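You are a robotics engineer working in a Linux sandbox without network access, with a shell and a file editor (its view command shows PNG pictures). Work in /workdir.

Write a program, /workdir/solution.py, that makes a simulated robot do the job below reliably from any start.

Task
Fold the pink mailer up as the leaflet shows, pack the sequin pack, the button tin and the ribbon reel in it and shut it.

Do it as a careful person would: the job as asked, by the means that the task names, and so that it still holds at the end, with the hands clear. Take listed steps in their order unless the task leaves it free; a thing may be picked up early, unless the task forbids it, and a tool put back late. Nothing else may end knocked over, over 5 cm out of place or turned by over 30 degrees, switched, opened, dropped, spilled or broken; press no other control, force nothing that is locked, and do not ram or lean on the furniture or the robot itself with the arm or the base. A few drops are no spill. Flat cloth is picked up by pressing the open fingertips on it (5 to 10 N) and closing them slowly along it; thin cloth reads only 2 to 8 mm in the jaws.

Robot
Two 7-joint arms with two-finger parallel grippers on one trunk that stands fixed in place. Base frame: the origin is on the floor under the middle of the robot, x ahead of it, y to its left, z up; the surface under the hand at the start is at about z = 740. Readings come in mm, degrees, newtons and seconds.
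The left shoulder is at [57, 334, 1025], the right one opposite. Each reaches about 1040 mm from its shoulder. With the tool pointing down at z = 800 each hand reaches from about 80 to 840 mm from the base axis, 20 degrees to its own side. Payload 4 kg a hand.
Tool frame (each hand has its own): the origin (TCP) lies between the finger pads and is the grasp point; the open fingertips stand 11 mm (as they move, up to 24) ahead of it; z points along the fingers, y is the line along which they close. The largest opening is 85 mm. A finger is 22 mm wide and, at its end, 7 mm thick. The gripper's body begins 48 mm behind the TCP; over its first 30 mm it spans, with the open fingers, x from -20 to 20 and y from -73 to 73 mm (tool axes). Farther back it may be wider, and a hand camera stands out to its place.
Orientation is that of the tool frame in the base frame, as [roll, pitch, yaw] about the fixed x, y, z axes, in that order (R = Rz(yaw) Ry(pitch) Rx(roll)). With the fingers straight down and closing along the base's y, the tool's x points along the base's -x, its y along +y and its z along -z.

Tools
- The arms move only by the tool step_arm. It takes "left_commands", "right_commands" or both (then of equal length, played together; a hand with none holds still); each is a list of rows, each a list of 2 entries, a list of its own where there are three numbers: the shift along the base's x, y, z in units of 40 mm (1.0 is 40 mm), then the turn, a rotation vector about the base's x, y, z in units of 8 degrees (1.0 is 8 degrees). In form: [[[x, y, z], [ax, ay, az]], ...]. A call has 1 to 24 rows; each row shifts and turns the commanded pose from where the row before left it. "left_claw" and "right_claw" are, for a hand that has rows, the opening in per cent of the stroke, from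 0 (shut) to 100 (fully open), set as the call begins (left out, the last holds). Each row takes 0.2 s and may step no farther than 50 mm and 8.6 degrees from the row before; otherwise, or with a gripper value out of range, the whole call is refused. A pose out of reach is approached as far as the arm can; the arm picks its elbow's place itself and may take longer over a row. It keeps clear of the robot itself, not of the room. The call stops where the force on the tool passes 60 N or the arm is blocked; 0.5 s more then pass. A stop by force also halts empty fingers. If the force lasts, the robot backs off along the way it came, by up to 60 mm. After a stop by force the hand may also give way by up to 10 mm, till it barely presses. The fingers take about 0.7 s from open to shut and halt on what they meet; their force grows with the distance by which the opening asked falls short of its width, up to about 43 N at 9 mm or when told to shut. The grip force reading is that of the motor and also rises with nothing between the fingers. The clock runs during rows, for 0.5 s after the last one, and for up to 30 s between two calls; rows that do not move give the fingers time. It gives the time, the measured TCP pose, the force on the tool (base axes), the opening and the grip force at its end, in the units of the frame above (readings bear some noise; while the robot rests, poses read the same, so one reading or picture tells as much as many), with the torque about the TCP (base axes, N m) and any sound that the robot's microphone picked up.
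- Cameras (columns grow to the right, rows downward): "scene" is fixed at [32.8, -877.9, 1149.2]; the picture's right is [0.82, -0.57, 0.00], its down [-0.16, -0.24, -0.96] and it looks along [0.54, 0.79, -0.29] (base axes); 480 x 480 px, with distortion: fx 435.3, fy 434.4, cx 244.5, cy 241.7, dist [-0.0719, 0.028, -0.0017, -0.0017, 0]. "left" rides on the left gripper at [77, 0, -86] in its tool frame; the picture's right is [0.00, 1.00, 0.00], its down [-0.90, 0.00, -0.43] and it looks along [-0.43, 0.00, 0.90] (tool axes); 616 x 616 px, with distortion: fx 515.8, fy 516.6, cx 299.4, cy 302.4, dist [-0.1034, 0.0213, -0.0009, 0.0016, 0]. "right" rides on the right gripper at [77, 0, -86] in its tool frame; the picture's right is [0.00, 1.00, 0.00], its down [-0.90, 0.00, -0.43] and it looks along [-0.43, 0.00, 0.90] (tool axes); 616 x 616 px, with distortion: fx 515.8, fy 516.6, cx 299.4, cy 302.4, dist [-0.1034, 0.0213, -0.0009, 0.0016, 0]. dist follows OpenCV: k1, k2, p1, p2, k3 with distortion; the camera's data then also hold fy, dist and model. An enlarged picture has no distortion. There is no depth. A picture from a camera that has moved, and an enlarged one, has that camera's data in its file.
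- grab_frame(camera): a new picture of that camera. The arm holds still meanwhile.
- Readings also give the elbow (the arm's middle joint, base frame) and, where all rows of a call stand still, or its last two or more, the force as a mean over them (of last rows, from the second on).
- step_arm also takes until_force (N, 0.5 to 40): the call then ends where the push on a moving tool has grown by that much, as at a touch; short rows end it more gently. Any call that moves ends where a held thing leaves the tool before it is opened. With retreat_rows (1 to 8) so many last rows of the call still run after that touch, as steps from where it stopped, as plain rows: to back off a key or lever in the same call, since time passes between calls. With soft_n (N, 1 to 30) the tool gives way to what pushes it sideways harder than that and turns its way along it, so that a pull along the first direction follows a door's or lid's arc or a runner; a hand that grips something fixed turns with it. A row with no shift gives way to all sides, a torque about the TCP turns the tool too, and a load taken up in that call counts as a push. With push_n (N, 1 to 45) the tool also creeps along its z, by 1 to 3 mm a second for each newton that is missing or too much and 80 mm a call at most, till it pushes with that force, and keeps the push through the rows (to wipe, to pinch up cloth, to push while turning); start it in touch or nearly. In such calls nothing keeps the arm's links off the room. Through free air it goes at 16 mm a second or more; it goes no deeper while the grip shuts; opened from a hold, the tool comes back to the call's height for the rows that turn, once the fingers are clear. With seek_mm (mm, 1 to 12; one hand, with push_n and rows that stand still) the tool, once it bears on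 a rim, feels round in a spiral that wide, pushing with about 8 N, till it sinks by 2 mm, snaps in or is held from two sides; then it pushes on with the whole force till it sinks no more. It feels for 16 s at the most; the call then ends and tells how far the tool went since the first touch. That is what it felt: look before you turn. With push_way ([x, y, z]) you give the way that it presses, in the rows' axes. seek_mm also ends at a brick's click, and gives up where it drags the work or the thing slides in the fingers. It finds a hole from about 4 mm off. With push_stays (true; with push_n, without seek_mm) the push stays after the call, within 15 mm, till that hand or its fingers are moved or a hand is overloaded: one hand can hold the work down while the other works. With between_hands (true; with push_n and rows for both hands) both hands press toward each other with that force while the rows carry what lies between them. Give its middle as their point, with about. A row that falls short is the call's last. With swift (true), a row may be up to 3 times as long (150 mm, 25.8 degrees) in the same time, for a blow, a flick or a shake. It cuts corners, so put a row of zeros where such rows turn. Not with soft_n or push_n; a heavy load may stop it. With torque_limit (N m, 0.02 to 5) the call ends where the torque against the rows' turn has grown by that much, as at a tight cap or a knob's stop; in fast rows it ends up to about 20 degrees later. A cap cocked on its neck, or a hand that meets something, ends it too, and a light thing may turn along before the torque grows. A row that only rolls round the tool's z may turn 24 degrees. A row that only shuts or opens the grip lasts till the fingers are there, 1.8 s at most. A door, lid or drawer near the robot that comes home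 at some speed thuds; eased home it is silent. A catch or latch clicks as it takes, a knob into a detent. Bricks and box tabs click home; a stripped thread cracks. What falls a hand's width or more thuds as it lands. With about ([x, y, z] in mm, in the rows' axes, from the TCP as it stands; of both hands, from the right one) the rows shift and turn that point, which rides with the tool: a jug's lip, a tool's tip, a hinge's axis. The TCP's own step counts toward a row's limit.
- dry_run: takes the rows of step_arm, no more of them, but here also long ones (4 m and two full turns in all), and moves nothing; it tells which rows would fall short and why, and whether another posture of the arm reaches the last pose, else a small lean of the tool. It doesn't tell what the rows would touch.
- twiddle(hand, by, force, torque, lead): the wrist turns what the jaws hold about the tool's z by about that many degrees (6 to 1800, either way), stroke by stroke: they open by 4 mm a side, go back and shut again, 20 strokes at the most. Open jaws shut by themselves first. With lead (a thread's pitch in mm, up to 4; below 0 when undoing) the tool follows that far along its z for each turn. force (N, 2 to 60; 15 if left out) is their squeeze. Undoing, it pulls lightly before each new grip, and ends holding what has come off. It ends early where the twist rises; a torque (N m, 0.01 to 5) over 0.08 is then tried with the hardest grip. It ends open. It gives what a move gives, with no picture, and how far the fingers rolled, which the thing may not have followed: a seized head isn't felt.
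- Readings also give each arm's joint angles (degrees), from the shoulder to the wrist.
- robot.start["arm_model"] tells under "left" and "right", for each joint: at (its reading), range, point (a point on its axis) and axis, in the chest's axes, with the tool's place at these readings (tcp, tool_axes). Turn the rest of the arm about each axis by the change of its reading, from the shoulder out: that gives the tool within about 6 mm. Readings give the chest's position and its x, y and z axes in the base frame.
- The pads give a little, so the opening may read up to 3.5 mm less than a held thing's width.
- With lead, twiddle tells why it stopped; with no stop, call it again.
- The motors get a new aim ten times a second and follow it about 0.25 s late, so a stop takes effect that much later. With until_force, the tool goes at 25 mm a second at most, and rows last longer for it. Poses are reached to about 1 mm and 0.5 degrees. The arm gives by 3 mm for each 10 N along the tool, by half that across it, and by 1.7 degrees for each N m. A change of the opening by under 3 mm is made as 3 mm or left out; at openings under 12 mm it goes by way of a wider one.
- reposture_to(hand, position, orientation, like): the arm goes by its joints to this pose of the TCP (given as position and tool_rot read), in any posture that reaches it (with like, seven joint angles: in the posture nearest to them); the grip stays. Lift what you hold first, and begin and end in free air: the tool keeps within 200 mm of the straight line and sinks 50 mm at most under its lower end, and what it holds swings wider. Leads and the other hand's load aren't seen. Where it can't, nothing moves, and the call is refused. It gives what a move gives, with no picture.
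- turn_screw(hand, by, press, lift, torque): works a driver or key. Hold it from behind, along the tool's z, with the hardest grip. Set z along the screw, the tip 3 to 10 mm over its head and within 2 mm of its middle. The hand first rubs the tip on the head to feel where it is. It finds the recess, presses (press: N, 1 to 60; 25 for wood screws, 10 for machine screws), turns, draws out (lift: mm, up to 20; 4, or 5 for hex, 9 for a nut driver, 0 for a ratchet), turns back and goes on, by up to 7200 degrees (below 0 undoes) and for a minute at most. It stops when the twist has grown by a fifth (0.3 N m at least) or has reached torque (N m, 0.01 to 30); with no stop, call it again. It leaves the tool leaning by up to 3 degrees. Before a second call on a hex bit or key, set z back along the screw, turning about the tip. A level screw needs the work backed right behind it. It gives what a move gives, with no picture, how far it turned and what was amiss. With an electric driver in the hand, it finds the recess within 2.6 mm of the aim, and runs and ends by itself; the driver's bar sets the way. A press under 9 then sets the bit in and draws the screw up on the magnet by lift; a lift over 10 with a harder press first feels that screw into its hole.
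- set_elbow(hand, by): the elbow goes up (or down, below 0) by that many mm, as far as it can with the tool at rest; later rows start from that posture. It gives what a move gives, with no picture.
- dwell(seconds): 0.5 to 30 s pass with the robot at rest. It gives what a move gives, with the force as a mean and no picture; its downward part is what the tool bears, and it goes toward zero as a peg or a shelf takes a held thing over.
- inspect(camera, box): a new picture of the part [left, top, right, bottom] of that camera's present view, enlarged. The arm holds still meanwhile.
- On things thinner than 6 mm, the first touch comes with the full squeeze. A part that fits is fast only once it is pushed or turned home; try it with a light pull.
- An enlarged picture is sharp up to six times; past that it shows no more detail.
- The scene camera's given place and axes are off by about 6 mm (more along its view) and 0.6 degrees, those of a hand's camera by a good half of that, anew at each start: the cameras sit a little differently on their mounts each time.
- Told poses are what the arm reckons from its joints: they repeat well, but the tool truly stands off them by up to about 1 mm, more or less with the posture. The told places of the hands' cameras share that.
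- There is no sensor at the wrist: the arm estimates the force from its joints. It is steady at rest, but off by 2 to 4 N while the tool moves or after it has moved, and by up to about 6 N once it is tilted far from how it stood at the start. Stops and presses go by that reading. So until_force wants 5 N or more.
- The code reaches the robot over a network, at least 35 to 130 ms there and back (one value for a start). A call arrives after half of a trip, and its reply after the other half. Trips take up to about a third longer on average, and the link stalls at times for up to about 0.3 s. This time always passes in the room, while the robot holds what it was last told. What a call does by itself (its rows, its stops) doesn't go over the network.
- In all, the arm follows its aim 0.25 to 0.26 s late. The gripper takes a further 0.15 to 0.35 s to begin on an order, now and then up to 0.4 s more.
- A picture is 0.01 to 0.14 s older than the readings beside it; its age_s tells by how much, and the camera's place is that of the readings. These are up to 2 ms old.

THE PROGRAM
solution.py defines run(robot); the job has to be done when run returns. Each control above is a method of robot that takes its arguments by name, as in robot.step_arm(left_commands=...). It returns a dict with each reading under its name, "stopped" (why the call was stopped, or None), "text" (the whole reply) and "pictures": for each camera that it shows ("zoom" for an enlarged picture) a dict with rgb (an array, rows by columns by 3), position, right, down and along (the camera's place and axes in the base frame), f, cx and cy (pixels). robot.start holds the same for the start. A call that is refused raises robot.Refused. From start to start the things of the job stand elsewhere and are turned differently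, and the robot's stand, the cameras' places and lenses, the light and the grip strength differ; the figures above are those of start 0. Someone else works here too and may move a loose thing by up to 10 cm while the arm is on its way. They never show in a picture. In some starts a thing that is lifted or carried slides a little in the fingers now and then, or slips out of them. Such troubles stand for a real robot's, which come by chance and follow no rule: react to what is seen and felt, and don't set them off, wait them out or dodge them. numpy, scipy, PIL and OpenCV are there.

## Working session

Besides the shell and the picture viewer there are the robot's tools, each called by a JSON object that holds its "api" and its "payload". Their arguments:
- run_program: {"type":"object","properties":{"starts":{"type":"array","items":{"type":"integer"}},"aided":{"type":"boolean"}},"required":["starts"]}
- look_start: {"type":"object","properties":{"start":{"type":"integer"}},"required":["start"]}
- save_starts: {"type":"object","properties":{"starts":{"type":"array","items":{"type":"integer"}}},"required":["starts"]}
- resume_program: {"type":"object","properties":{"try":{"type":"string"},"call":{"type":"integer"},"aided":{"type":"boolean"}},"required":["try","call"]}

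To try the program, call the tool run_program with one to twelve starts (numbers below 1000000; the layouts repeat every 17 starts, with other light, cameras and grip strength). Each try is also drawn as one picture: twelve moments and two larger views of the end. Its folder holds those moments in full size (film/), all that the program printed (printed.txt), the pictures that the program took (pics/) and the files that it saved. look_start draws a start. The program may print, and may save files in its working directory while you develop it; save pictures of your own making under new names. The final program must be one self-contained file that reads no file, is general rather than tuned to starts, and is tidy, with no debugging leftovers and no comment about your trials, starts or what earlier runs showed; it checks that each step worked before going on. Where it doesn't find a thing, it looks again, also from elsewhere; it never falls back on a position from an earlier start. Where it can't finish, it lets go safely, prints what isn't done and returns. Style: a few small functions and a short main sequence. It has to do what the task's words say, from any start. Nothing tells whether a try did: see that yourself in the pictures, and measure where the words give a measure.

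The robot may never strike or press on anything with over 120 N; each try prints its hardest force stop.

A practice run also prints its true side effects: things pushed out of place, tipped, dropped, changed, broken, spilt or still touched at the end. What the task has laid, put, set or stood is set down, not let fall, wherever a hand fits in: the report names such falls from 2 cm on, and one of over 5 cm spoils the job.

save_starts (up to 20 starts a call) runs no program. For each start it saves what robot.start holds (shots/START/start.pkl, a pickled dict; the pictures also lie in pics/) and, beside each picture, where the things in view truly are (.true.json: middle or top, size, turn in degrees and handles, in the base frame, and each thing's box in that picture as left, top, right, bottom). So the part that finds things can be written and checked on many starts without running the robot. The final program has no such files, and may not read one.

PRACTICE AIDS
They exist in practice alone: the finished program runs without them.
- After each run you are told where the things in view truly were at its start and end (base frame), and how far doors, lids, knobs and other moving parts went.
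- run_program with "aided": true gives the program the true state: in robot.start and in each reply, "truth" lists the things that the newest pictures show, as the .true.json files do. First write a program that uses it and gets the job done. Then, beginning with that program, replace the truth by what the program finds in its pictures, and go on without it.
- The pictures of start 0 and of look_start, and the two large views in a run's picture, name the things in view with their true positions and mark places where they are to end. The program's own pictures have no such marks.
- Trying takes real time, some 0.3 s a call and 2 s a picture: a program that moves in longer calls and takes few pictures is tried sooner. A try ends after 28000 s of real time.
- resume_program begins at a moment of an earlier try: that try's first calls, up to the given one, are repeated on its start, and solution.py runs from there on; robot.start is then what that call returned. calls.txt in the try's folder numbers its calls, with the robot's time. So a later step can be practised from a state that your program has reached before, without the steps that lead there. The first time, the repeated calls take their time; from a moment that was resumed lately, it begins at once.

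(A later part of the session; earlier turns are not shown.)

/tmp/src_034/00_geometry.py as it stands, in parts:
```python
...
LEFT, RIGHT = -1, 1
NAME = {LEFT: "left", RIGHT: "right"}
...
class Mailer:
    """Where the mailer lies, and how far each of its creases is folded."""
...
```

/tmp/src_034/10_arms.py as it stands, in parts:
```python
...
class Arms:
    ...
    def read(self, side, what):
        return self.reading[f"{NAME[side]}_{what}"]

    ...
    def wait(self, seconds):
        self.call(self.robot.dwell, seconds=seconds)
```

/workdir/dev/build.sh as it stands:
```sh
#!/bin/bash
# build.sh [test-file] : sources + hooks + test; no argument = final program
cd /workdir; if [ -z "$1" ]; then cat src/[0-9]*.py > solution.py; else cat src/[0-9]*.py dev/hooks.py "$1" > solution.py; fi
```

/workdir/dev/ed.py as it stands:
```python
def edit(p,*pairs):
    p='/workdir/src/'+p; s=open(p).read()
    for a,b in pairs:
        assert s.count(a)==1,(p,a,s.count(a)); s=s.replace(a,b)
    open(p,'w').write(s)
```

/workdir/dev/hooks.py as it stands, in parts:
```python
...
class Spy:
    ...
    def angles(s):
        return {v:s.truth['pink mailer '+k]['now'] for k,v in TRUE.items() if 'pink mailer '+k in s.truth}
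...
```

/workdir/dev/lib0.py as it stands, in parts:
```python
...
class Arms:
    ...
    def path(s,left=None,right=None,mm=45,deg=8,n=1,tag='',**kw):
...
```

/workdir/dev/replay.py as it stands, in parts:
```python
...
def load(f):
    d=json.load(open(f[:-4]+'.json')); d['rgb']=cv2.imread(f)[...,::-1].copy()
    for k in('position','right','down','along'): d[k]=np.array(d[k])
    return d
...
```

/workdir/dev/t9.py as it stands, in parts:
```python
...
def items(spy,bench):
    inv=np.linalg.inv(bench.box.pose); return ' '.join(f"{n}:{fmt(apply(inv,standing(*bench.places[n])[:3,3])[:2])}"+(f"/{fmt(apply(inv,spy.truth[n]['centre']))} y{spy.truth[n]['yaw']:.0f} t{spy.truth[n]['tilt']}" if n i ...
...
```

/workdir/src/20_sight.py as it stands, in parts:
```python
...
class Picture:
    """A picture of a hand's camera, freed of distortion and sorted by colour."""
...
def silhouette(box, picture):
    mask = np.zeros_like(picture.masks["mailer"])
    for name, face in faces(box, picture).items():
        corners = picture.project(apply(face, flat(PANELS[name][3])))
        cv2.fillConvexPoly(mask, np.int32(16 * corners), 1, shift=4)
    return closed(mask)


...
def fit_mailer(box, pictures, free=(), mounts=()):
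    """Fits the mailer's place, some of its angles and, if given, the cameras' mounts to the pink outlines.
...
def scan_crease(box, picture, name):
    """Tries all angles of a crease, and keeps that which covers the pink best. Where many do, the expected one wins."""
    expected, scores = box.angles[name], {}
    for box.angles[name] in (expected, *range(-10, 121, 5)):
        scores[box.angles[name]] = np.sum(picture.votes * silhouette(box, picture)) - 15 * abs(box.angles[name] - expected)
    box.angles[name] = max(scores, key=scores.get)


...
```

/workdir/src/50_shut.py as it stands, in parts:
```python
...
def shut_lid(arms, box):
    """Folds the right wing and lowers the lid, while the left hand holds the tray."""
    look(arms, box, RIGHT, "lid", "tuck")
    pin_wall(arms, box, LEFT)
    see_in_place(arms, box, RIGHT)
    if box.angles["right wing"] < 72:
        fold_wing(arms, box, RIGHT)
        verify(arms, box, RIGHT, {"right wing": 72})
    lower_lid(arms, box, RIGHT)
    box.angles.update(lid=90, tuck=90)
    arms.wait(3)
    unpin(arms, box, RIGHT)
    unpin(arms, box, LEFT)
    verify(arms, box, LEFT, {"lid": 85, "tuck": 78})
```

```bash
cd /workdir; cat dev/replay.py; sed -n 513,548p runs/044_start40/log.txt | cut -c1-220; ls runs/044_start40/pics | tail -20
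```

```text
import sys,glob,json,cv2,numpy as np
exec(''.join(open(f).read() for f in sorted(glob.glob('/workdir/src/[0-9]*.py'))))
def load(f):
    d=json.load(open(f[:-4]+'.json')); d['rgb']=cv2.imread(f)[...,::-1].copy()
    for k in('position','right','down','along'): d[k]=np.array(d[k])
    return d
def pics(run): return [f for f in sorted(glob.glob(f'/workdir/runs/{run}/pics/*.png')) if '/000_' not in f and ('left' in f or 'right' in f)]
def overlay(box,p,f,size=400):
    im=cv2.imread(f); d=load(f); im=cv2.undistort(im,p.lens,np.array(d['dist'],float))
    im[p.masks['mailer']>0]=im[p.masks['mailer']>0]//2+np.uint8([0,0,127])
    for c in cv2.findContours(silhouette(box,p),cv2.RETR_LIST,cv2.CHAIN_APPROX_NONE)[0]: cv2.polylines(im,[c],True,(0,255,0),1)
    return cv2.resize(im,(size,size),interpolation=cv2.INTER_AREA)
def STATE(run): return ([*glob.glob(run+'/state_lay_ready.pkl'),run+'/state_begin_folding.pkl'])[0]
STAGE shut_lid after call 500
501 look 
  SEEN 494,144,-77 err 0.3,1.6,-0.3 lid=-3/-1 tuck=56/52
502 pin_wall t1316 l(-100,-11,72) F-3,3,-1 w7.2 
503 pin_wall t1318 l(-95,-10,61) F-13,-2,29 Lt=94
504 look 
  SEEN 494,143,-77 err 0.2,1.0,-0.1 F=104/90
505 fold_wing t1321 r(161,86,134) F-1,0,-2 w0.0 
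506 fold_wing t1325 r(64,34,104) F-1,-3,-4 M493,140,741,-78,0 lid=-3 Rw=153
507 fold_wing t1331 
508 fold_wing t1332 r(107,31,104) F1,-1,-3 Rw=89
509 fold_wing t1334 l(-93,-9,60) F-7,-1,27 r(165,24,140) F-1,2,-3 M493,139,741,-78,0 lid=-1
510 rest t1335 r(202,-61,235) F-1,1,-3 
511 rest t1337 r(201,-61,235) F0,-0,-2 w85.1 
512 rest t1338 r(201,-60,235) F1,-1,-2 
513 look 
  SEEN 493,140,-79 err 0.2,0.3,-0.4 F=103/90 Rw=81/89
514 lower_lid t1342 r(9,59,226) F-2,1,-0 w36.7  right hand out of reach, approached as far as the arm can: row 10 (row 10: joint 4 at its end (1 is at the shoulder); short by 19.0 mm and 0.0 degrees)
515 lower_lid t1345 r(-10,50,174) F-2,-1,6 lid=3 tuck=101
516 lower_lid t1348 r(-9,-30,98) F-3,2,0 lid=59 tuck=109 Lw=91
517 lower_lid t1349 r(-9,-38,79) F-4,0,0 lid=71 tuck=105
518 lower_lid t1351 r(-9,-64,78) F-3,1,-2 w84.8 lid=73 tuck=102 Lw=92
519 lower_lid t1353 r(-9,-68,61) F-1,1,2 lid=91 tuck=88 Lw=88
520 shut_lid t1356 
521 ease_off t1357 r(-9,-69,95) F-0,1,-1 
522 rest t1361 r(203,-55,234) F-1,-0,-3 B=91
523 rest t1361 r(203,-55,235) F-1,0,-3 w84.8 
524 rest t1363 r(203,-55,235) F-0,-1,-3 
525 ease_off t1364 l(-95,-10,84) F-2,0,-0 M493,138,741,-78,0
526 rest t1367 l(-208,26,235) F-2,2,2 
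527 rest t1368 l(-208,26,234) F-2,2,1 w85.1 
528 rest t1369 l(-208,26,234) F-1,2,1 
529 rest t1370 l(-208,26,234) F-1,2,1 w85.1 
530 look 
  SEEN 493,138,-78 err -0.1,-0.2,0.1 lid=88/91 tuck=74/88
FAILED shut_lid Failed('the tuck panel stands at only 74 degrees')
899_left.json
899_left.png
905_right.json
905_right.png
908_right.json
908_right.png
923_left.json
923_left.png
929_right.json
929_right.png
932_right.json
932_right.png
947_left.json
947_left.png
953_right.json
953_right.png
956_right.json
956_right.png
971_left.json
971_left.png
```

```bash
cd /workdir; cat > /tmp/v.py <<'E'
import pickle,sys
exec(open('/workdir/dev/replay.py').read())
run='runs/044_start40'
st=pickle.load(open(run+'/state_shut_lid.pkl','rb'))
out=[]
for n,side,cre,upd in ((504,RIGHT,(),{}),(530,LEFT,('lid','tuck'),{'lid':90,'tuck':90,'right wing':81,'front':103})):
    d=pickle.load(open(f'{run}/look{n}.pkl','rb'))
    data=d['pic'][NAME[side]]
    p=Picture(data,st['mounts'][side])
    box=Mailer(*d['place']); box.angles=dict(st['angles']); box.angles.update(upd)
    free=list(dict.fromkeys([*cre,'front','back']))
    fit_mailer(box,[p])
    for c in cre: scan_crease(box,p,c)
    print(fit_mailer(box,[p],free),box.place,{k:round(box.angles[k]) for k in free},{k:round(v) for k,v in d['angles'].items() if k in free})
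    im=cv2.undistort(data['rgb'][...,::-1].copy(),p.lens,np.array(data['dist'],float)); raw=im.copy()
    im[p.masks['mailer']>0]=im[p.masks['mailer']>0]//2+np.uint8([0,0,127])
    for c in cv2.findContours(silhouette(box,p),cv2.RETR_LIST,cv2.CHAIN_APPROX_NONE)[0]: cv2.polylines(im,[c],True,(0,255,0),1)
    out.append(np.hstack([raw,im]))
cv2.imwrite('/tmp/o.png',np.vstack(out))
E
python3 /tmp/v.py
```

```text
0.7663043478260869 [493.95966589 142.98534811 -77.43747038] {'front': 93, 'back': 89} {'front': 90, 'back': 90}
0.9636363636363636 [492.47131816 137.79622955 -77.86726955] {'lid': 87, 'tuck': 76, 'front': 103, 'back': 90} {'front': 89, 'back': 91, 'lid': 91, 'tuck': 88}
```

View /tmp/o.png

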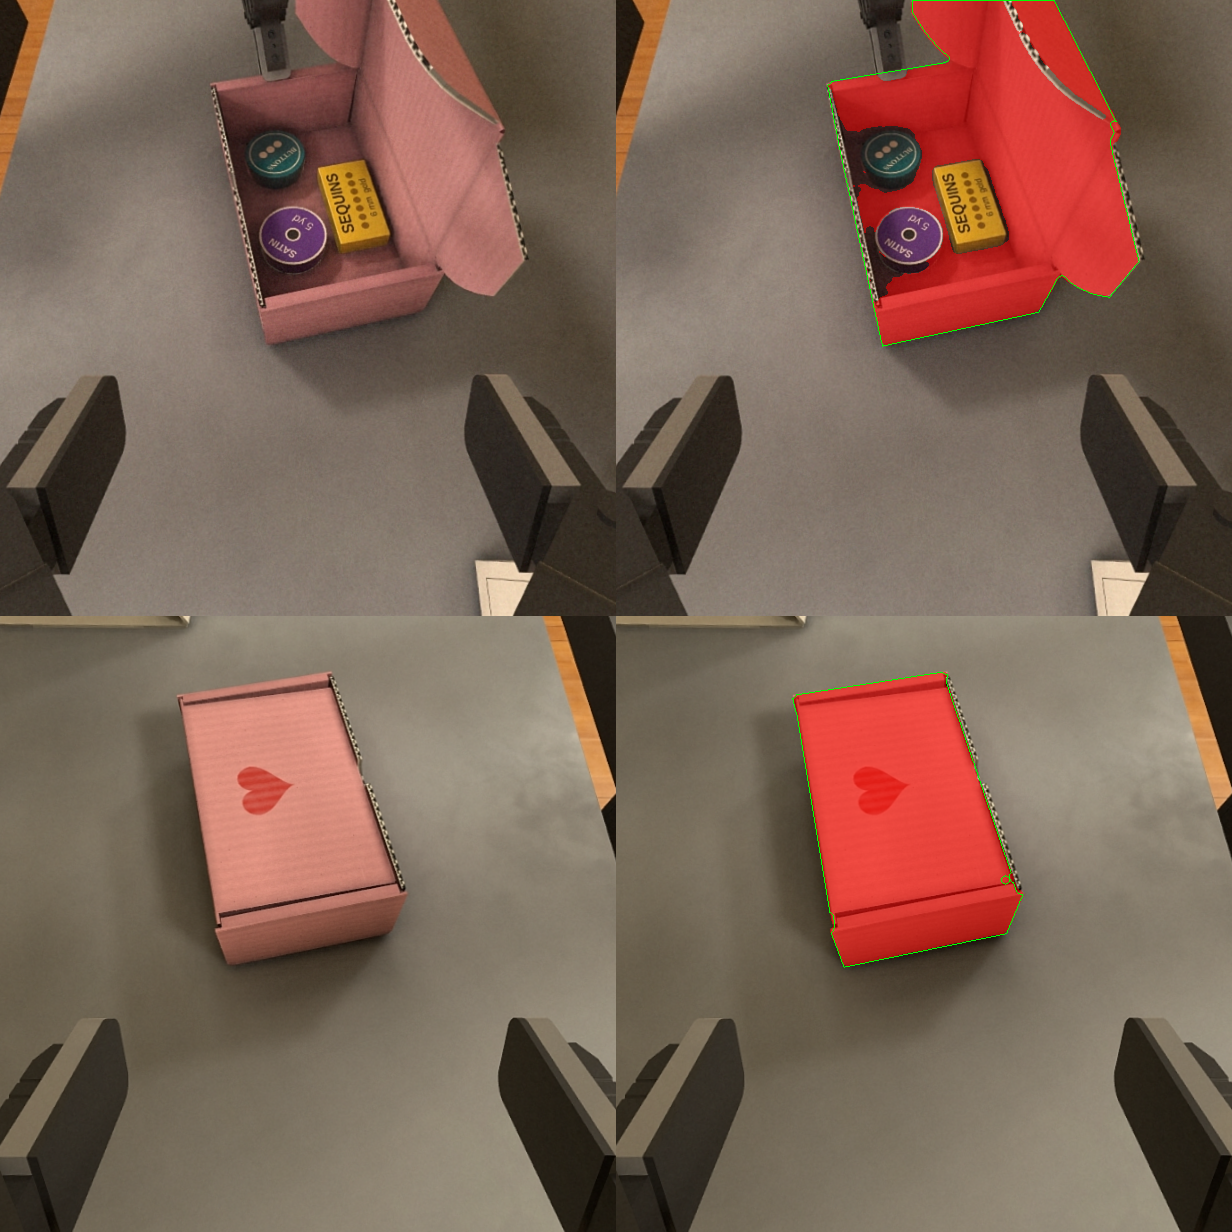

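```bash
cd /workdir; cat > /tmp/v2.py <<'E'
import pickle,sys,os,re
from multiprocessing import Pool
exec(open('/workdir/dev/replay.py').read())
def one(run):
    if not os.path.exists(run+'/state_shut_lid.pkl'): return ''
    st=pickle.load(open(run+'/state_shut_lid.pkl','rb'))
    out=[]
    for f in sorted(glob.glob(run+'/look*.pkl')):
        d=pickle.load(open(f,'rb')); A=d['angles']
        if A.get('left inner',0)<80 or A.get('right inner',0)<80: continue
        nm=list(d['pic'])[0]; side=LEFT if nm=='left' else RIGHT
        p=Picture(d['pic'][nm],st['mounts'][side]); row=[]
        shut=A.get('lid',0)>80
        for mode in (0,1):
            box=Mailer(*d['place']); box.angles=dict(st['angles']); box.angles.update({k:v for k,v in A.items() if k in('lid','tuck','left wing','right wing')}); box.angles.update(front=88,back=88)
            cre=('lid','tuck') if shut else ()
            free=list(cre)+(['front','back'] if mode==0 else [])
            fit_mailer(box,[p])
            for c in cre: scan_crease(box,p,c)
            q=fit_mailer(box,[p],free)
            e=box.place-d['place']; e[2]=(e[2]+180)%360-180
            row+= [q,*e,box.angles['front'],box.angles['lid'],box.angles['tuck']]
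        out.append([shut,side,*row])
    return run,np.array(out)
if __name__=='__main__':
    runs=sorted(glob.glob('runs/03[23]_*')+glob.glob('runs/03[6-9]_*')+glob.glob('runs/04*'))
    np.set_printoptions(suppress=True,precision=2,linewidth=200)
    R=[r for r in Pool(6).map(one,runs) if r and len(r[1])]
    X=np.vstack([r[1] for r in R])
    for s in (LEFT,RIGHT):
        Y=X[(X[:,0]==0)&(X[:,1]==s)]; print(s,len(Y)); print(' mean',Y[:,2:].mean(0)); print(' sd  ',Y[:,2:].std(0)); print(' min ',Y[:,2:].min(0)); print(' max ',Y[:,2:].max(0))
    print(X[X[:,0]==1][:,1:])
E
time OMP_NUM_THREADS=1 python3 /tmp/v2.py; nproc
```

```text
-1 149
 mean [ 0.95 -0.15 -0.25  0.24 89.35  0.32 10.87  0.59  0.61 -1.05  1.45 88.    0.32 10.87]
 sd   [ 0.01  1.07  0.84  0.24  0.2   0.6  21.44  0.06  1.16  0.9   0.46  0.    0.6  21.44]
 min  [ 0.89 -2.01 -1.76 -0.27 88.81 -1.4   0.1   0.41 -1.08 -3.24  0.51 88.   -1.4   0.1 ]
 max  [ 0.98  2.31  3.71  1.77 90.59  1.5  54.8   0.71  3.31  2.57  3.14 88.    1.5  54.8 ]
1 52
 mean [ 0.94  0.08  0.23 -0.1  89.57 -1.04 46.25  0.63  1.18  0.29 -0.9  88.   -1.04 46.25]
 sd   [ 0.04  1.17  0.95  0.19  0.21  0.58 18.21  0.05  1.21  0.98  0.33  0.    0.58 18.21]
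 min  [ 0.8  -1.93 -1.92 -0.73 89.15 -1.4   0.1   0.41 -1.78 -1.89 -2.25 88.   -1.4   0.1 ]
 max  [ 0.98  2.1   2.    0.4  90.5   0.6  54.7   0.74  3.23  2.1  -0.23 88.    0.6  54.7 ]
[[ -1.     0.99   1.27  -1.33   0.28  89.56  91.97  88.4    0.72   2.27  -1.28   0.67  88.   103.07  88.4 ]
 [ -1.     0.98  -1.47  -0.25  -0.07  89.4   92.14  88.3    0.94  -1.39  -0.14   0.07  88.   118.91  88.3 ]
 [ -1.     0.95  -1.43  -0.71   0.07  89.71  91.8   88.4    0.7   -2.08  -0.67  -0.22  88.   104.4   88.4 ]
 [ -1.     0.98  -1.36   0.85   0.1   89.41  91.87  88.4    0.71  -0.6    0.85   0.55  88.   100.63  88.4 ]
 [ -1.     0.98   2.33  -0.09   0.04  89.49  91.99  88.5    0.77   2.09  -0.01   0.05  88.   115.71  88.5 ]
 [ -1.     0.95   1.08  -0.55  -0.26  89.43  91.97  88.4    0.74   0.27  -0.58  -0.64  88.   120.85  88.4 ]
 [ -1.     0.97   0.32  -0.69   0.09  89.41  90.79  89.5    0.73   0.18  -0.62   0.02  88.   114.25  89.5 ]
 [ -1.     0.96  -1.44  -0.99  -0.11  89.69  92.37  88.3    0.71  -1.97  -0.94  -0.24  88.   122.08  88.3 ]
 [ -1.     0.96   0.05   0.84  -0.33  89.65  91.99  88.3    0.73  -0.86   0.88  -0.8   88.   123.17  88.3 ]
 [ -1.     0.99  -0.11  -0.52  -0.09  89.49  92.31  88.4    0.7   -0.7   -0.53  -0.33  88.   117.07  88.4 ]
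 [ -1.     0.97  -0.65  -0.92   0.05  89.31  92.04  88.5    0.72  -0.09  -0.81   0.31  88.   111.4   88.5 ]
 [ -1.     0.98   0.58  -0.67  -0.09  89.5   92.17  88.4    0.74  -0.07  -0.57  -0.35  88.   118.35  88.4 ]
 [ -1.     0.99   1.34  -0.15   0.14  89.35  91.89  88.4    0.78   0.89  -0.11  -0.19  88.   111.58  88.4 ]
 [ -1.     0.95   0.19  -2.01   0.16  89.51  91.7   88.6    0.7    0.35  -1.92   0.37  88.   115.05  88.6 ]
 [ -1.     1.    -0.17  -0.1    0.03  89.13  92.45  88.4    0.86  -0.65  -0.19  -0.33  88.   111.01  88.4 ]
 [  1.     0.95   1.17   1.3   -0.41  88.26  91.56  88.4    0.79   0.75   0.94  -0.84  88.   124.15  88.4 ]
 [  1.     0.92   1.17   1.1   -0.51  88.25  91.54  88.4    0.74   0.77   0.9   -0.86  88.   101.1   88.4 ]
 [ -1.     1.    -0.57  -0.23   0.11  89.32  92.32  88.3    0.87  -0.97  -0.01  -0.19  88.   109.73  88.3 ]
 [  1.     0.93   0.61   0.84  -0.34  88.17  91.56  88.3    0.81   0.26   0.5   -0.77  88.   120.86  88.3 ]
 [  1.     0.9    1.09   0.55  -0.54  88.06  91.62  88.3    0.76   0.4    0.04  -1.03  88.   121.91  88.3 ]
 [ -1.     1.    -0.86  -1.04   0.19  89.52  92.49  88.3    0.77  -0.12  -0.8    0.26  88.    99.24  88.3 ]
 [  1.     0.88   1.49   1.03  -0.22  87.78  91.74  88.3    0.81   0.65   0.6   -0.86  88.   122.11  88.3 ]
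 [  1.     0.89   1.24   1.32  -0.44  87.91  91.53  88.3    0.76   0.6    0.7   -1.    88.   120.54  88.3 ]
 [ -1.     0.99  -0.61  -0.53   0.06  89.33  92.55  88.2    0.79  -0.35  -0.36   0.06  88.   106.33  88.2 ]]
2
real	1m43.909s
user	2m58.177s
sys	0m1.227s
```

```bash
cd /workdir; cat > /tmp/v.py <<'E'
import pickle,sys
exec(open('/workdir/dev/replay.py').read())
run='runs/044_start40'
st=pickle.load(open(run+'/state_shut_lid.pkl','rb'))
print({k:round(v) for k,v in st['angles'].items()})
for n in (530,553,577,600):
  for f0,b0 in ((90,90),(90,st['angles']['back']),(104,90)):
    side,cre,upd=LEFT,('lid','tuck'),{'lid':90,'tuck':90,'right wing':81,'front':f0,'back':b0}
    d=pickle.load(open(f'{run}/look{n}.pkl','rb'))
    data=d['pic'][NAME[side]]
    p=Picture(data,st['mounts'][side])
    box=Mailer(*d['place']); box.angles=dict(st['angles']); box.angles.update(upd)
    free=list(dict.fromkeys([*cre,'front','back']))
    fit_mailer(box,[p])
    for c in cre: scan_crease(box,p,c)
    print(n,f0,round(fit_mailer(box,[p],free),2),(box.place-d['place']).round(1),{k:round(box.angles[k]) for k in free},{k:round(v) for k,v in d['angles'].items() if k in free})
E
python3 /tmp/v.py
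```

```text
{'floor': 0, 'front': 90, 'back': 89, 'lid': 0, 'tuck': 56, 'left outer': 90, 'left top': 90, 'left inner': 90, 'left front ear': 90, 'left back ear': 90, 'left wing': 81, 'right outer': 90, 'right top': 90, 'right inner': 90, 'right front ear': 90, 'right back ear': 90, 'right wing': 0}
530 90 1.0 [-0.2 -0.1  0. ] {'lid': 91, 'tuck': 90, 'front': 89, 'back': 90} {'front': 89, 'back': 91, 'lid': 91, 'tuck': 88}
530 90 1.0 [-0.2 -0.1  0. ] {'lid': 91, 'tuck': 90, 'front': 89, 'back': 90} {'front': 89, 'back': 91, 'lid': 91, 'tuck': 88}
530 104 0.97 [-0.2 -0.2  0.1] {'lid': 87, 'tuck': 76, 'front': 104, 'back': 90} {'front': 89, 'back': 91, 'lid': 91, 'tuck': 88}
553 90 1.0 [-0.6 -0.2  0.1] {'lid': 91, 'tuck': 90, 'front': 89, 'back': 90} {'front': 89, 'back': 91, 'lid': 91, 'tuck': 88}
553 90 1.0 [-0.6 -0.2  0.1] {'lid': 91, 'tuck': 90, 'front': 89, 'back': 90} {'front': 89, 'back': 91, 'lid': 91, 'tuck': 88}
553 104 0.98 [-0.6 -0.2  0.1] {'lid': 87, 'tuck': 75, 'front': 104, 'back': 90} {'front': 89, 'back': 91, 'lid': 91, 'tuck': 88}
577 90 0.99 [-0.9 -1.   0.2] {'lid': 91, 'tuck': 90, 'front': 90, 'back': 90} {'front': 89, 'back': 91, 'lid': 91, 'tuck': 88}
577 90 1.0 [-0.9 -1.   0.2] {'lid': 91, 'tuck': 90, 'front': 90, 'back': 90} {'front': 89, 'back': 91, 'lid': 91, 'tuck': 88}
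577 104 0.97 [-0.8 -1.2  0.3] {'lid': 87, 'tuck': 75, 'front': 104, 'back': 90} {'front': 89, 'back': 91, 'lid': 91, 'tuck': 88}
600 90 0.99 [-0.7 -0.6  0.1] {'lid': 91, 'tuck': 90, 'front': 89, 'back': 90} {'front': 89, 'back': 91, 'lid': 91, 'tuck': 88}
600 90 0.99 [-0.6 -0.5  0.1] {'lid': 91, 'tuck': 90, 'front': 89, 'back': 90} {'front': 89, 'back': 91, 'lid': 91, 'tuck': 88}
600 104 0.96 [-0.6 -0.5  0.1] {'lid': 87, 'tuck': 75, 'front': 104, 'back': 90} {'front': 89, 'back': 91, 'lid': 91, 'tuck': 88}
```

```bash
cd /workdir; python3 - <<'E'
import sys; sys.path.insert(0,'dev')
from ed import edit
edit('50_shut.py',("    box.angles.update(lid=90, tuck=90)\n    arms.wait(3)","    box.angles.update(front=90, lid=90, tuck=90)\n    arms.wait(3)"))
E
tail -c 200 src/10_arms.py | cat -A | tail -8; head -c 100 src/20_sight.py | cat -A | head -5
rm -f dev/resume.txt; dev/build.sh; python3 -m pyflakes solution.py 2>&1 | head; python3 - <<'E'
import ast,re,collections
s=open('/workdir/solution.py').read(); t=ast.parse(s)
names=[n.name for n in ast.walk(t) if isinstance(n,(ast.FunctionDef,ast.ClassDef))]+[x.id for n in t.body if isinstance(n,ast.Assign) for tt in n.targets for x in ast.walk(tt) if isinstance(x,ast.Name)]
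print('unused',[n for n in set(names) if len(re.findall(r'\b'+n+r'\b',s))<2])
print(len(s.splitlines()),'lines; longest',max(map(len,s.splitlines())))
print([l for l in s.splitlines() if re.search(r'open\(|pickle|truth|start ?\d|run \d|debug|TODO',l)])
print([ (i) for i,l in enumerate(s.splitlines()) if i>3 and not any(x.strip() for x in s.splitlines()[i-2:i+1])])
E
diff keep/solution_034.py solution.py | grep -c '^[<>]'
```

```text
joints),$
                      orientation=list(Rotation.from_matrix(goal[:3, :3]).as_euler("xyz", degrees=True)))$
$
    def wait(self, seconds):$
        self.call(self.robot.dwell, seconds=seconds)$
$
$
$
$
# ---------------------------------------------------------------- seeing$
$
# Ranges of hue (0 is r
python3.13: No module named pyflakes
unused []
1234 lines; longest 151
[]
[209, 210]
175
```

```bash
cd /workdir; python3 - <<'E'
p='/workdir/src/10_arms.py'; s=open(p).read().rstrip('\n')+'\n'; open(p,'w').write(s)
E
dev/build.sh; python3 -c "
import ast;ast.parse(open('solution.py').read())"; sed -n 203,213p solution.py; cp -r src /tmp/src_045; cp solution.py keep/solution_045.py
```

```text
            self.call(self.robot.reposture_to, hand=NAME[side], position=list(goal[:3, 3]), like=list(joints),
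                      orientation=list(Rotation.from_matrix(goal[:3, :3]).as_euler("xyz", degrees=True)))

    def wait(self, seconds):
        self.call(self.robot.dwell, seconds=seconds)


# ---------------------------------------------------------------- seeing

# Ranges of hue (0 is red, -90 yellow, 90 blue), saturation and log(brightness), all against the grey of the table.
COLOURS = {
```

{"api": "run_program", "payload": {"starts": [59,60,61,62,63,64,65,67,68,69]}}

```text
start 59: the program ran to its end; ended at 941 s after 539 calls; force stops 2, the hardest at 64 N; side effects: none; picture: runs/045_start59/film.png
truly, at the start (base frame, mm): pink mailer middle [564.0, 41.0, 741.0], turned 11.0 degrees; sequin pack middle [321.0, 197.0, 748.0], turned 119.0 degrees; pink mailer inside top [563.0, 45.0, 743.0], turned 11.0 degrees; button tin middle [415.0, -100.0, 748.0], turned -73.0 degrees; ribbon reel middle [446.0, -438.0, 748.0], turned -155.0 degrees; pink mailer lid middle [530.0, 218.0, 741.0], turned to -0.0 degrees (shut 90.0, open 0.0); pink mailer left lid wing middle [421.0, 197.0, 741.0], turned to 0.0 degrees (shut 90.0, open 0.0); pink mailer tuck flap middle [514.0, 301.0, 741.0], turned to -0.0 degrees (shut 90.0, open 0.0); pink mailer back wall middle [547.0, 130.0, 741.0], turned to -0.0 degrees (shut 90.0, open 0.0); pink mailer left back ear middle [428.0, 106.0, 741.0], turned to 0.0 degrees (shut 90.0, open 0.0); pink mailer right lid wing middle [638.0, 239.0, 741.0], turned to 0.0 degrees (shut 90.0, open 0.0); pink mailer left front ear middle [462.0, -69.0, 741.0], turned to -0.0 degrees (shut 90.0, open 0.0); pink mailer right back ear middle [666.0, 152.0, 741.0], turned to 0.0 degrees (shut 90.0, open 0.0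); pink mailer front wall middle [581.0, -47.0, 741.0], turned to 0.0 degrees (shut 90.0, open 0.0); pink mailer left outer wall middle [436.0, 17.0, 741.0], turned to -0.0 degrees (shut 90.0, open 0.0); pink mailer left wall top middle [402.0, 10.0, 741.0], turned to 0.0 degrees (shut 90.0, open 0.0)
truly, at the end (base frame, mm): pink mailer middle [306.0, 200.0, 741.0], turned -159.0 degrees; sequin pack middle [311.0, 177.0, 751.0], turned 17.0 degrees; pink mailer tuck flap middle [286.0, 253.0, 850.0], turned to 78.4 degrees (shut 90.0, open 0.0); pink mailer lid middle [310.0, 190.0, 837.0], turned to 54.0 degrees (shut 90.0, open 0.0); pink mailer right lid wing middle [223.0, 172.0, 818.0], turned to 88.3 degrees (shut 90.0, open 0.0); pink mailer left lid wing middle [387.0, 234.0, 818.0], turned to 88.2 degrees (shut 90.0, open 0.0); pink mailer front wall middle [286.0, 255.0, 773.0], turned to 91.1 degrees (shut 90.0, open 0.0); pink mailer right wall top middle [217.0, 166.0, 804.0], turned to 91.5 degrees (shut 90.0, open 0.0); pink mailer back wall middle [327.0, 146.0, 773.0], turned to 91.2 degrees (shut 90.0, open 0.0); pink mailer left wall top middle [395.0, 234.0, 804.0], turned to 94.7 degrees (shut 90.0, open 0.0); pink mailer right inner wall middle [221.0, 168.0, 773.0], turned to 87.9 degrees (shut 90.0, open 0.0); pink mailer right outer wall middle [214.0, 165.0, 773.0], turned to 89.6 degrees (shut 90.0, open 0.0); pink mailer left inner wall middle [392.0, 233.0, 773.0], turned to 84.7 degrees (shut 90.0, open 0.0); pink mailer left outer wall middle [398.0, 235.0, 773.0], turned to 89.6 degrees (shut 90.0, open 0.0)
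truly, parts that move: pink mailer lid turns from 90 (shut) to 0 (open) degrees: -0 at the start, -2.9 to 86 on the way, 54 at the end; pink mailer left lid wing turns from 90 (shut) to 0 (open) degrees: 0 at the start, -11.6 to 139.1 on the way, 88.2 at the end; pink mailer tuck flap turns from 90 (shut) to 0 (open) degrees: -0 at the start, -0.6 to 163.9 on the way, 78.4 at the end; pink mailer back wall turns from 90 (shut) to 0 (open) degrees: -0 at the start, -0 to 92 on the way, 91.2 at the end; pink mailer left back ear turns from 90 (shut) to 0 (open) degrees: 0 at the start, -16.1 to 135.4 on the way, 89.5 at the end; pink mailer right lid wing turns from 90 (shut) to 0 (open) degrees: 0 at the start, 0 to 154.4 on the way, 88.3 at the end; pink mailer left front ear turns from 90 (shut) to 0 (open) degrees: -0 at the start, -24.4 to 140.3 on the way, 89.5 at the end; pink mailer right back ear turns from 90 (shut) to 0 (open) degrees: 0 at the start, -16.1 to 144.4 on the way, 89.5 at the end
Stopped, because the lid panel stands at only 53 degrees. Not done: shut the lid.

start 60: the program ran to its end; ended at 743 s after 411 calls; force stops 0; side effects: none; picture: runs/045_start60/film.png
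truly, at the start (base frame, mm): pink mailer middle [518.0, 134.0, 742.0], turned -113.0 degrees; sequin pack middle [586.0, 413.0, 748.0], turned 8.0 degrees; pink mailer inside top [522.0, 133.0, 743.0], turned -113.0 degrees; button tin middle [462.0, -208.0, 748.0], turned -126.0 degrees; ribbon reel middle [567.0, -233.0, 748.0], turned 110.0 degrees; pink mailer right inner wall middle [441.0, -49.0, 742.0], turned to 0.0 degrees (shut 90.0, open 0.0); pink mailer right back ear middle [554.0, -12.0, 742.0], turned to -0.0 degrees (shut 90.0, open 0.0); pink mailer right wall top middle [454.0, -18.0, 742.0], turned to 0.0 degrees (shut 90.0, open 0.0); pink mailer right lid wing middle [642.0, -37.0, 742.0], turned to -0.0 degrees (shut 90.0, open 0.0); pink mailer right outer wall middle [468.0, 14.0, 742.0], turned to -0.0 degrees (shut 90.0, open 0.0); pink mailer left front ear middle [483.0, 281.0, 742.0], turned to 0.0 degrees (shut 90.0, open 0.0); pink mailer left outer wall middle [569.0, 254.0, 742.0], turned to 0.0 degrees (shut 90.0, open 0.0); pink mailer left wall top middle [582.0, 286.0, 742.0], turned to 0.0 degrees (shut 90.0, open 0.0); pink mailer left inner wall middle [595.0, 318.0, 742.0], turned to 0.0 degrees (shut 90.0, open 0.0); pink mailer front wall middle [435.0, 169.0, 742.0], turned to 0.0 degrees (shut 90.0, open 0.0); pink mailer right front ear middle [389.0, 57.0, 742.0], turned to -0.0 degrees (shut 90.0, open 0.0)
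truly, at the end (base frame, mm): pink mailer right wall top middle [522.0, -6.0, 804.0], turned to 92.7 degrees (shut 90.0, open 0.0); pink mailer left wall top middle [523.0, 184.0, 804.0], turned to 93.9 degrees (shut 90.0, open 0.0); pink mailer right outer wall middle [522.0, -10.0, 773.0], turned to 89.6 degrees (shut 90.0, open 0.0); pink mailer right lid wing middle [523.0, 2.0, 779.0], turned to 89.0 degrees (shut 90.0, open 0.0); pink mailer left outer wall middle [523.0, 187.0, 773.0], turned to 89.6 degrees (shut 90.0, open 0.0); pink mailer left lid wing middle [524.0, 177.0, 779.0], turned to 88.1 degrees (shut 90.0, open 0.0); pink mailer right inner wall middle [522.0, -2.0, 773.0], turned to 86.7 degrees (shut 90.0, open 0.0); pink mailer left front ear middle [490.0, 184.0, 772.0], turned to 89.5 degrees (shut 90.0, open 0.0); pink mailer left inner wall middle [523.0, 181.0, 773.0], turned to 86.3 degrees (shut 90.0, open 0.0); pink mailer lid middle [523.0, 89.0, 802.0], turned to 91.2 degrees (shut 90.0, open 0.0); pink mailer front wall middle [463.0, 89.0, 773.0], turned to 89.2 degrees (shut 90.0, open 0.0); pink mailer tuck flap middle [466.0, 89.0, 772.0], turned to 88.4 degrees (shut 90.0, open 0.0); pink mailer back wall middle [581.0, 89.0, 773.0], turned to 91.1 degrees (shut 90.0, open 0.0); leaflet middle [834.0, -244.0, 873.0], turned -76.0 degrees
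truly, parts that move: pink mailer right inner wall turns from 90 (shut) to 0 (open) degrees: 0 at the start, 0 to 106.7 on the way, 86.7 at the end; pink mailer right back ear turns from 90 (shut) to 0 (open) degrees: -0 at the start, -13.9 to 138.6 on the way, 89.5 at the end; pink mailer right wall top turns from 90 (shut) to 0 (open) degrees: 0 at the start, 0 to 98.1 on the way, 92.7 at the end; pink mailer right lid wing turns from 90 (shut) to 0 (open) degrees: -0 at the start, -0 to 152.2 on the way, 89 at the end; pink mailer right outer wall turns from 90 (shut) to 0 (open) degrees: -0 at the start, -0.2 to 90.4 on the way, 89.6 at the end; pink mailer left front ear turns from 90 (shut) to 0 (open) degrees: 0 at the start, -22.8 to 142.7 on the way, 89.5 at the end; pink mailer left outer wall turns from 90 (shut) to 0 (open) degrees: 0 at the start, 0 to 90.5 on the way, 89.6 at the end; pink mailer left wall top turns from 90 (shut) to 0 (open) degrees: 0 at the start, 0 to 98.9 on the way, 93.9 at the end
The mailer is folded, packed and shut.

start 61: the program ran to its end; ended at 774 s after 438 calls; force stops 0; side effects: none; picture: runs/045_start61/film.png
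truly, at the start (base frame, mm): pink mailer middle [447.0, -32.0, 741.0], turned -57.0 degrees; sequin pack middle [580.0, 270.0, 748.0], turned 122.0 degrees; pink mailer inside top [450.0, -29.0, 743.0], turned -57.0 degrees; button tin middle [343.0, -387.0, 748.0], turned -178.0 degrees; ribbon reel middle [325.0, -310.0, 748.0], turned 119.0 degrees; leaflet middle [704.0, -387.0, 873.0], turned -97.0 degrees; pink mailer right inner wall middle [555.0, -199.0, 741.0], turned to 0.0 degrees (shut 90.0, open 0.0); pink mailer left back ear middle [456.0, 119.0, 741.0], turned to 0.0 degrees (shut 90.0, open 0.0); pink mailer right front ear middle [437.0, -182.0, 741.0], turned to -0.0 degrees (shut 90.0, open 0.0); pink mailer left outer wall middle [376.0, 78.0, 741.0], turned to -0.0 degrees (shut 90.0, open 0.0); pink mailer right wall top middle [536.0, -170.0, 741.0], turned to 0.0 degrees (shut 90.0, open 0.0); pink mailer left wall top middle [357.0, 107.0, 741.0], turned to 0.0 degrees (shut 90.0, open 0.0); pink mailer back wall middle [523.0, 18.0, 741.0], turned to -0.0 degrees (shut 90.0, open 0.0); pink mailer left lid wing middle [538.0, 159.0, 741.0], turned to 0.0 degrees (shut 90.0, open 0.0); pink mailer left inner wall middle [338.0, 136.0, 741.0], turned to 0.0 degrees (shut 90.0, open 0.0); pink mailer right outer wall middle [517.0, -141.0, 741.0], turned to -0.0 degrees (shut 90.0, open 0.0)
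truly, at the end (base frame, mm): pink mailer right wall top middle [485.0, 20.0, 805.0], turned to 89.4 degrees (shut 90.0, open 0.0); pink mailer left wall top middle [471.0, 210.0, 804.0], turned to 94.0 degrees (shut 90.0, open 0.0); pink mailer right outer wall middle [485.0, 16.0, 773.0], turned to 89.6 degrees (shut 90.0, open 0.0); pink mailer right lid wing middle [485.0, 28.0, 779.0], turned to 89.1 degrees (shut 90.0, open 0.0); pink mailer right inner wall middle [485.0, 24.0, 774.0], turned to 90.0 degrees (shut 90.0, open 0.0); pink mailer left outer wall middle [470.0, 213.0, 773.0], turned to 89.6 degrees (shut 90.0, open 0.0); pink mailer left lid wing middle [472.0, 202.0, 779.0], turned to 88.1 degrees (shut 90.0, open 0.0); pink mailer left inner wall middle [471.0, 206.0, 773.0], turned to 86.2 degrees (shut 90.0, open 0.0); pink mailer left front ear middle [438.0, 207.0, 772.0], turned to 89.5 degrees (shut 90.0, open 0.0); pink mailer lid middle [478.0, 115.0, 802.0], turned to 91.3 degrees (shut 90.0, open 0.0); pink mailer front wall middle [419.0, 110.0, 773.0], turned to 89.3 degrees (shut 90.0, open 0.0); pink mailer tuck flap middle [422.0, 110.0, 772.0], turned to 88.3 degrees (shut 90.0, open 0.0); pink mailer back wall middle [536.0, 119.0, 773.0], turned to 91.0 degrees (shut 90.0, open 0.0); leaflet middle [704.0, -387.0, 873.0], turned -97.0 degrees
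truly, parts that move: pink mailer right inner wall turns from 90 (shut) to 0 (open) degrees: 0 at the start, 0 to 109.8 on the way, 90 at the end; pink mailer left back ear turns from 90 (shut) to 0 (open) degrees: 0 at the start, -14.6 to 137.9 on the way, 89.5 at the end; pink mailer right front ear turns from 90 (shut) to 0 (open) degrees: -0 at the start, -24.3 to 142.3 on the way, 89.5 at the end; pink mailer left outer wall turns from 90 (shut) to 0 (open) degrees: -0 at the start, -0 to 90.5 on the way, 89.6 at the end; pink mailer right wall top turns from 90 (shut) to 0 (open) degrees: 0 at the start, -0.4 to 92.4 on the way, 89.4 at the end; pink mailer left wall top turns from 90 (shut) to 0 (open) degrees: 0 at the start, -0.3 to 99.3 on the way, 94 at the end; pink mailer back wall turns from 90 (shut) to 0 (open) degrees: -0 at the start, -0 to 91.1 on the way, 91 at the end; pink mailer left lid wing turns from 90 (shut) to 0 (open) degrees: 0 at the start, -11.4 to 139.3 on the way, 88.1 at the end
The mailer is folded, packed and shut.

start 62: the program ran to its end; ended at 714 s after 408 calls; force stops 0; side effects: none; picture: runs/045_start62/film.png
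truly, at the start (base frame, mm): pink mailer middle [435.0, 40.0, 741.0], turned -103.0 degrees; sequin pack middle [408.0, 338.0, 748.0], turned 160.0 degrees; pink mailer inside top [438.0, 39.0, 743.0], turned -103.0 degrees; button tin middle [372.0, -260.0, 748.0], turned -61.0 degrees; ribbon reel middle [478.0, -236.0, 748.0], turned 131.0 degrees; pink mailer right inner wall middle [390.0, -154.0, 741.0], turned to 0.0 degrees (shut 90.0, open 0.0); pink mailer right back ear middle [494.0, -98.0, 741.0], turned to 0.0 degrees (shut 90.0, open 0.0); pink mailer right wall top middle [397.0, -120.0, 741.0], turned to 0.0 degrees (shut 90.0, open 0.0); pink mailer left outer wall middle [464.0, 167.0, 741.0], turned to -0.0 degrees (shut 90.0, open 0.0); pink mailer right lid wing middle [585.0, -108.0, 741.0], turned to 0.0 degrees (shut 90.0, open 0.0); pink mailer left front ear middle [375.0, 178.0, 741.0], turned to -0.0 degrees (shut 90.0, open 0.0); pink mailer left wall top middle [472.0, 201.0, 741.0], turned to 0.0 degrees (shut 90.0, open 0.0); pink mailer left inner wall middle [480.0, 234.0, 741.0], turned to 0.0 degrees (shut 90.0, open 0.0); pink mailer right outer wall middle [405.0, -86.0, 741.0], turned to -0.0 degrees (shut 90.0, open 0.0); leaflet middle [726.0, -382.0, 873.0], turned -89.0 degrees; pink mailer left back ear middle [549.0, 138.0, 741.0], turned to 0.0 degrees (shut 90.0, open 0.0)
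truly, at the end (base frame, mm): pink mailer right wall top middle [475.0, 28.0, 804.0], turned to 91.2 degrees (shut 90.0, open 0.0); pink mailer left wall top middle [477.0, 218.0, 804.0], turned to 94.1 degrees (shut 90.0, open 0.0); pink mailer right outer wall middle [475.0, 24.0, 773.0], turned to 89.6 degrees (shut 90.0, open 0.0); pink mailer right lid wing middle [476.0, 36.0, 779.0], turned to 90.1 degrees (shut 90.0, open 0.0); pink mailer left outer wall middle [477.0, 221.0, 773.0], turned to 89.6 degrees (shut 90.0, open 0.0); pink mailer right inner wall middle [475.0, 31.0, 773.0], turned to 88.2 degrees (shut 90.0, open 0.0); pink mailer left lid wing middle [477.0, 211.0, 779.0], turned to 88.0 degrees (shut 90.0, open 0.0); pink mailer left inner wall middle [477.0, 215.0, 773.0], turned to 86.2 degrees (shut 90.0, open 0.0); pink mailer lid middle [476.0, 123.0, 802.0], turned to 91.2 degrees (shut 90.0, open 0.0); pink mailer front wall middle [417.0, 123.0, 773.0], turned to 89.3 degrees (shut 90.0, open 0.0); pink mailer tuck flap middle [420.0, 123.0, 772.0], turned to 88.4 degrees (shut 90.0, open 0.0); pink mailer back wall middle [534.0, 122.0, 773.0], turned to 91.0 degrees (shut 90.0, open 0.0); leaflet middle [726.0, -382.0, 873.0], turned -89.0 degrees
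truly, parts that move: pink mailer right inner wall turns from 90 (shut) to 0 (open) degrees: 0 at the start, 0 to 109.5 on the way, 88.2 at the end; pink mailer right back ear turns from 90 (shut) to 0 (open) degrees: 0 at the start, -13.7 to 140.8 on the way, 89.5 at the end; pink mailer right wall top turns from 90 (shut) to 0 (open) degrees: 0 at the start, -0.3 to 92.6 on the way, 91.2 at the end; pink mailer left outer wall turns from 90 (shut) to 0 (open) degrees: -0 at the start, -0 to 90.5 on the way, 89.6 at the end; pink mailer right lid wing turns from 90 (shut) to 0 (open) degrees: 0 at the start, 0 to 155.5 on the way, 90.1 at the end; pink mailer left front ear turns from 90 (shut) to 0 (open) degrees: -0 at the start, -23.2 to 140 on the way, 89.5 at the end; pink mailer left wall top turns from 90 (shut) to 0 (open) degrees: 0 at the start, -0.4 to 98.5 on the way, 94.1 at the end; pink mailer left inner wall turns from 90 (shut) to 0 (open) degrees: 0 at the start, 0 to 107.4 on the way, 86.2 at the end
The mailer is folded, packed and shut.

start 63: the program ran to its end; ended at 733 s after 408 calls; force stops 0; side effects: none; picture: runs/045_start63/film.png
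truly, at the start (base frame, mm): pink mailer middle [488.0, 87.0, 741.0], turned 165.0 degrees; sequin pack middle [324.0, 274.0, 748.0], turned 64.0 degrees; pink mailer inside top [487.0, 83.0, 743.0], turned 165.0 degrees; button tin middle [273.0, -185.0, 748.0], turned 52.0 degrees; ribbon reel middle [433.0, -253.0, 748.0], turned -156.0 degrees; pink mailer left lid wing middle [548.0, -116.0, 741.0], turned to 0.0 degrees (shut 90.0, open 0.0); pink mailer tuck flap middle [419.0, -168.0, 741.0], turned to -0.0 degrees (shut 90.0, open 0.0); pink mailer lid middle [441.0, -86.0, 741.0], turned to -0.0 degrees (shut 90.0, open 0.0); pink mailer left back ear middle [582.0, -31.0, 741.0], turned to 0.0 degrees (shut 90.0, open 0.0); pink mailer right front ear middle [395.0, 205.0, 741.0], turned to -0.0 degrees (shut 90.0, open 0.0); pink mailer front wall middle [512.0, 174.0, 741.0], turned to 0.0 degrees (shut 90.0, open 0.0); pink mailer back wall middle [465.0, 0.0, 741.0], turned to -0.0 degrees (shut 90.0, open 0.0); pink mailer right lid wing middle [335.0, -58.0, 741.0], turned to 0.0 degrees (shut 90.0, open 0.0); pink mailer right outer wall middle [363.0, 121.0, 741.0], turned to -0.0 degrees (shut 90.0, open 0.0); pink mailer right wall top middle [329.0, 130.0, 741.0], turned to 0.0 degrees (shut 90.0, open 0.0); leaflet middle [702.0, -424.0, 873.0], turned -91.0 degrees
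truly, at the end (base frame, mm): pink mailer right wall top middle [477.0, 23.0, 805.0], turned to 89.7 degrees (shut 90.0, open 0.0); pink mailer left wall top middle [476.0, 213.0, 804.0], turned to 94.1 degrees (shut 90.0, open 0.0); pink mailer right outer wall middle [477.0, 20.0, 773.0], turned to 89.6 degrees (shut 90.0, open 0.0); pink mailer right lid wing middle [477.0, 31.0, 779.0], turned to 89.1 degrees (shut 90.0, open 0.0); pink mailer left outer wall middle [476.0, 217.0, 773.0], turned to 89.6 degrees (shut 90.0, open 0.0); pink mailer left lid wing middle [477.0, 206.0, 779.0], turned to 88.0 degrees (shut 90.0, open 0.0); pink mailer right inner wall middle [477.0, 27.0, 774.0], turned to 89.6 degrees (shut 90.0, open 0.0); pink mailer right front ear middle [444.0, 23.0, 772.0], turned to 89.5 degrees (shut 90.0, open 0.0); pink mailer left inner wall middle [476.0, 210.0, 773.0], turned to 86.2 degrees (shut 90.0, open 0.0); pink mailer lid middle [477.0, 118.0, 802.0], turned to 91.1 degrees (shut 90.0, open 0.0); pink mailer front wall middle [417.0, 118.0, 773.0], turned to 89.2 degrees (shut 90.0, open 0.0); pink mailer tuck flap middle [420.0, 118.0, 772.0], turned to 88.4 degrees (shut 90.0, open 0.0); pink mailer back wall middle [535.0, 118.0, 773.0], turned to 91.1 degrees (shut 90.0, open 0.0); leaflet middle [702.0, -424.0, 873.0], turned -91.0 degrees
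truly, parts that move: pink mailer left lid wing turns from 90 (shut) to 0 (open) degrees: 0 at the start, -11.7 to 140.1 on the way, 88 at the end; pink mailer tuck flap turns from 90 (shut) to 0 (open) degrees: -0 at the start, -0.7 to 118 on the way, 88.4 at the end; pink mailer lid turns from 90 (shut) to 0 (open) degrees: -0 at the start, -2.9 to 91.2 on the way, 91.1 at the end; pink mailer left back ear turns from 90 (shut) to 0 (open) degrees: 0 at the start, -13.6 to 139.4 on the way, 89.5 at the end; pink mailer right front ear turns from 90 (shut) to 0 (open) degrees: -0 at the start, -23.9 to 139.9 on the way, 89.5 at the end; pink mailer front wall turns from 90 (shut) to 0 (open) degrees: 0 at the start, -0.2 to 145.1 on the way, 89.2 at the end; pink mailer back wall turns from 90 (shut) to 0 (open) degrees: -0 at the start, -0 to 91.1 on the way, 91.1 at the end; pink mailer right lid wing turns from 90 (shut) to 0 (open) degrees: 0 at the start, 0 to 151.4 on the way, 89.1 at the end
The mailer is folded, packed and shut.

start 64: the program ran to its end; ended at 765 s after 435 calls; force stops 0; side effects: none; picture: runs/045_start64/film.png
truly, at the start (base frame, mm): pink mailer middle [450.0, -106.0, 741.0], turned -99.0 degrees; sequin pack middle [648.0, 205.0, 748.0], turned -165.0 degrees; pink mailer inside top [454.0, -107.0, 743.0], turned -99.0 degrees; button tin middle [464.0, -458.0, 748.0], turned -153.0 degrees; ribbon reel middle [568.0, -389.0, 748.0], turned 111.0 degrees; pink mailer right inner wall middle [419.0, -303.0, 741.0], turned to 0.0 degrees (shut 90.0, open 0.0); pink mailer right wall top middle [424.0, -269.0, 741.0], turned to 0.0 degrees (shut 90.0, open 0.0); pink mailer right back ear middle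 [519.0, -240.0, 741.0], turned to 0.0 degrees (shut 90.0, open 0.0); pink mailer left inner wall middle [481.0, 91.0, 741.0], turned to 0.0 degrees (shut 90.0, open 0.0); pink mailer left wall top middle [475.0, 57.0, 741.0], turned to 0.0 degrees (shut 90.0, open 0.0); pink mailer left outer wall middle [470.0, 22.0, 741.0], turned to -0.0 degrees (shut 90.0, open 0.0); pink mailer right outer wall middle [430.0, -235.0, 741.0], turned to -0.0 degrees (shut 90.0, open 0.0); pink mailer left front ear middle [380.0, 27.0, 741.0], turned to -0.0 degrees (shut 90.0, open 0.0); pink mailer right lid wing middle [611.0, -243.0, 741.0], turned to 0.0 degrees (shut 90.0, open 0.0); pink mailer left back ear middle [557.0, 0.0, 741.0], turned to 0.0 degrees (shut 90.0, open 0.0); pink mailer right front ear middle [343.0, -212.0, 741.0], turned to -0.0 degrees (shut 90.0, open 0.0)
truly, at the end (base frame, mm): pink mailer right wall top middle [487.0, 7.0, 804.0], turned to 90.5 degrees (shut 90.0, open 0.0); pink mailer left wall top middle [487.0, 197.0, 804.0], turned to 93.9 degrees (shut 90.0, open 0.0); pink mailer right outer wall middle [487.0, 3.0, 773.0], turned to 89.6 degrees (shut 90.0, open 0.0); pink mailer right lid wing middle [488.0, 14.0, 779.0], turned to 89.0 degrees (shut 90.0, open 0.0); pink mailer right inner wall middle [487.0, 10.0, 773.0], turned to 88.8 degrees (shut 90.0, open 0.0); pink mailer left outer wall middle [487.0, 200.0, 773.0], turned to 89.6 degrees (shut 90.0, open 0.0); pink mailer left lid wing middle [488.0, 189.0, 779.0], turned to 88.2 degrees (shut 90.0, open 0.0); pink mailer left inner wall middle [487.0, 194.0, 773.0], turned to 86.2 degrees (shut 90.0, open 0.0); pink mailer lid middle [488.0, 102.0, 802.0], turned to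 91.2 degrees (shut 90.0, open 0.0); pink mailer front wall middle [428.0, 102.0, 773.0], turned to 89.3 degrees (shut 90.0, open 0.0); pink mailer tuck flap middle [431.0, 102.0, 772.0], turned to 88.3 degrees (shut 90.0, open 0.0); pink mailer back wall middle [546.0, 102.0, 773.0], turned to 91.0 degrees (shut 90.0, open 0.0)
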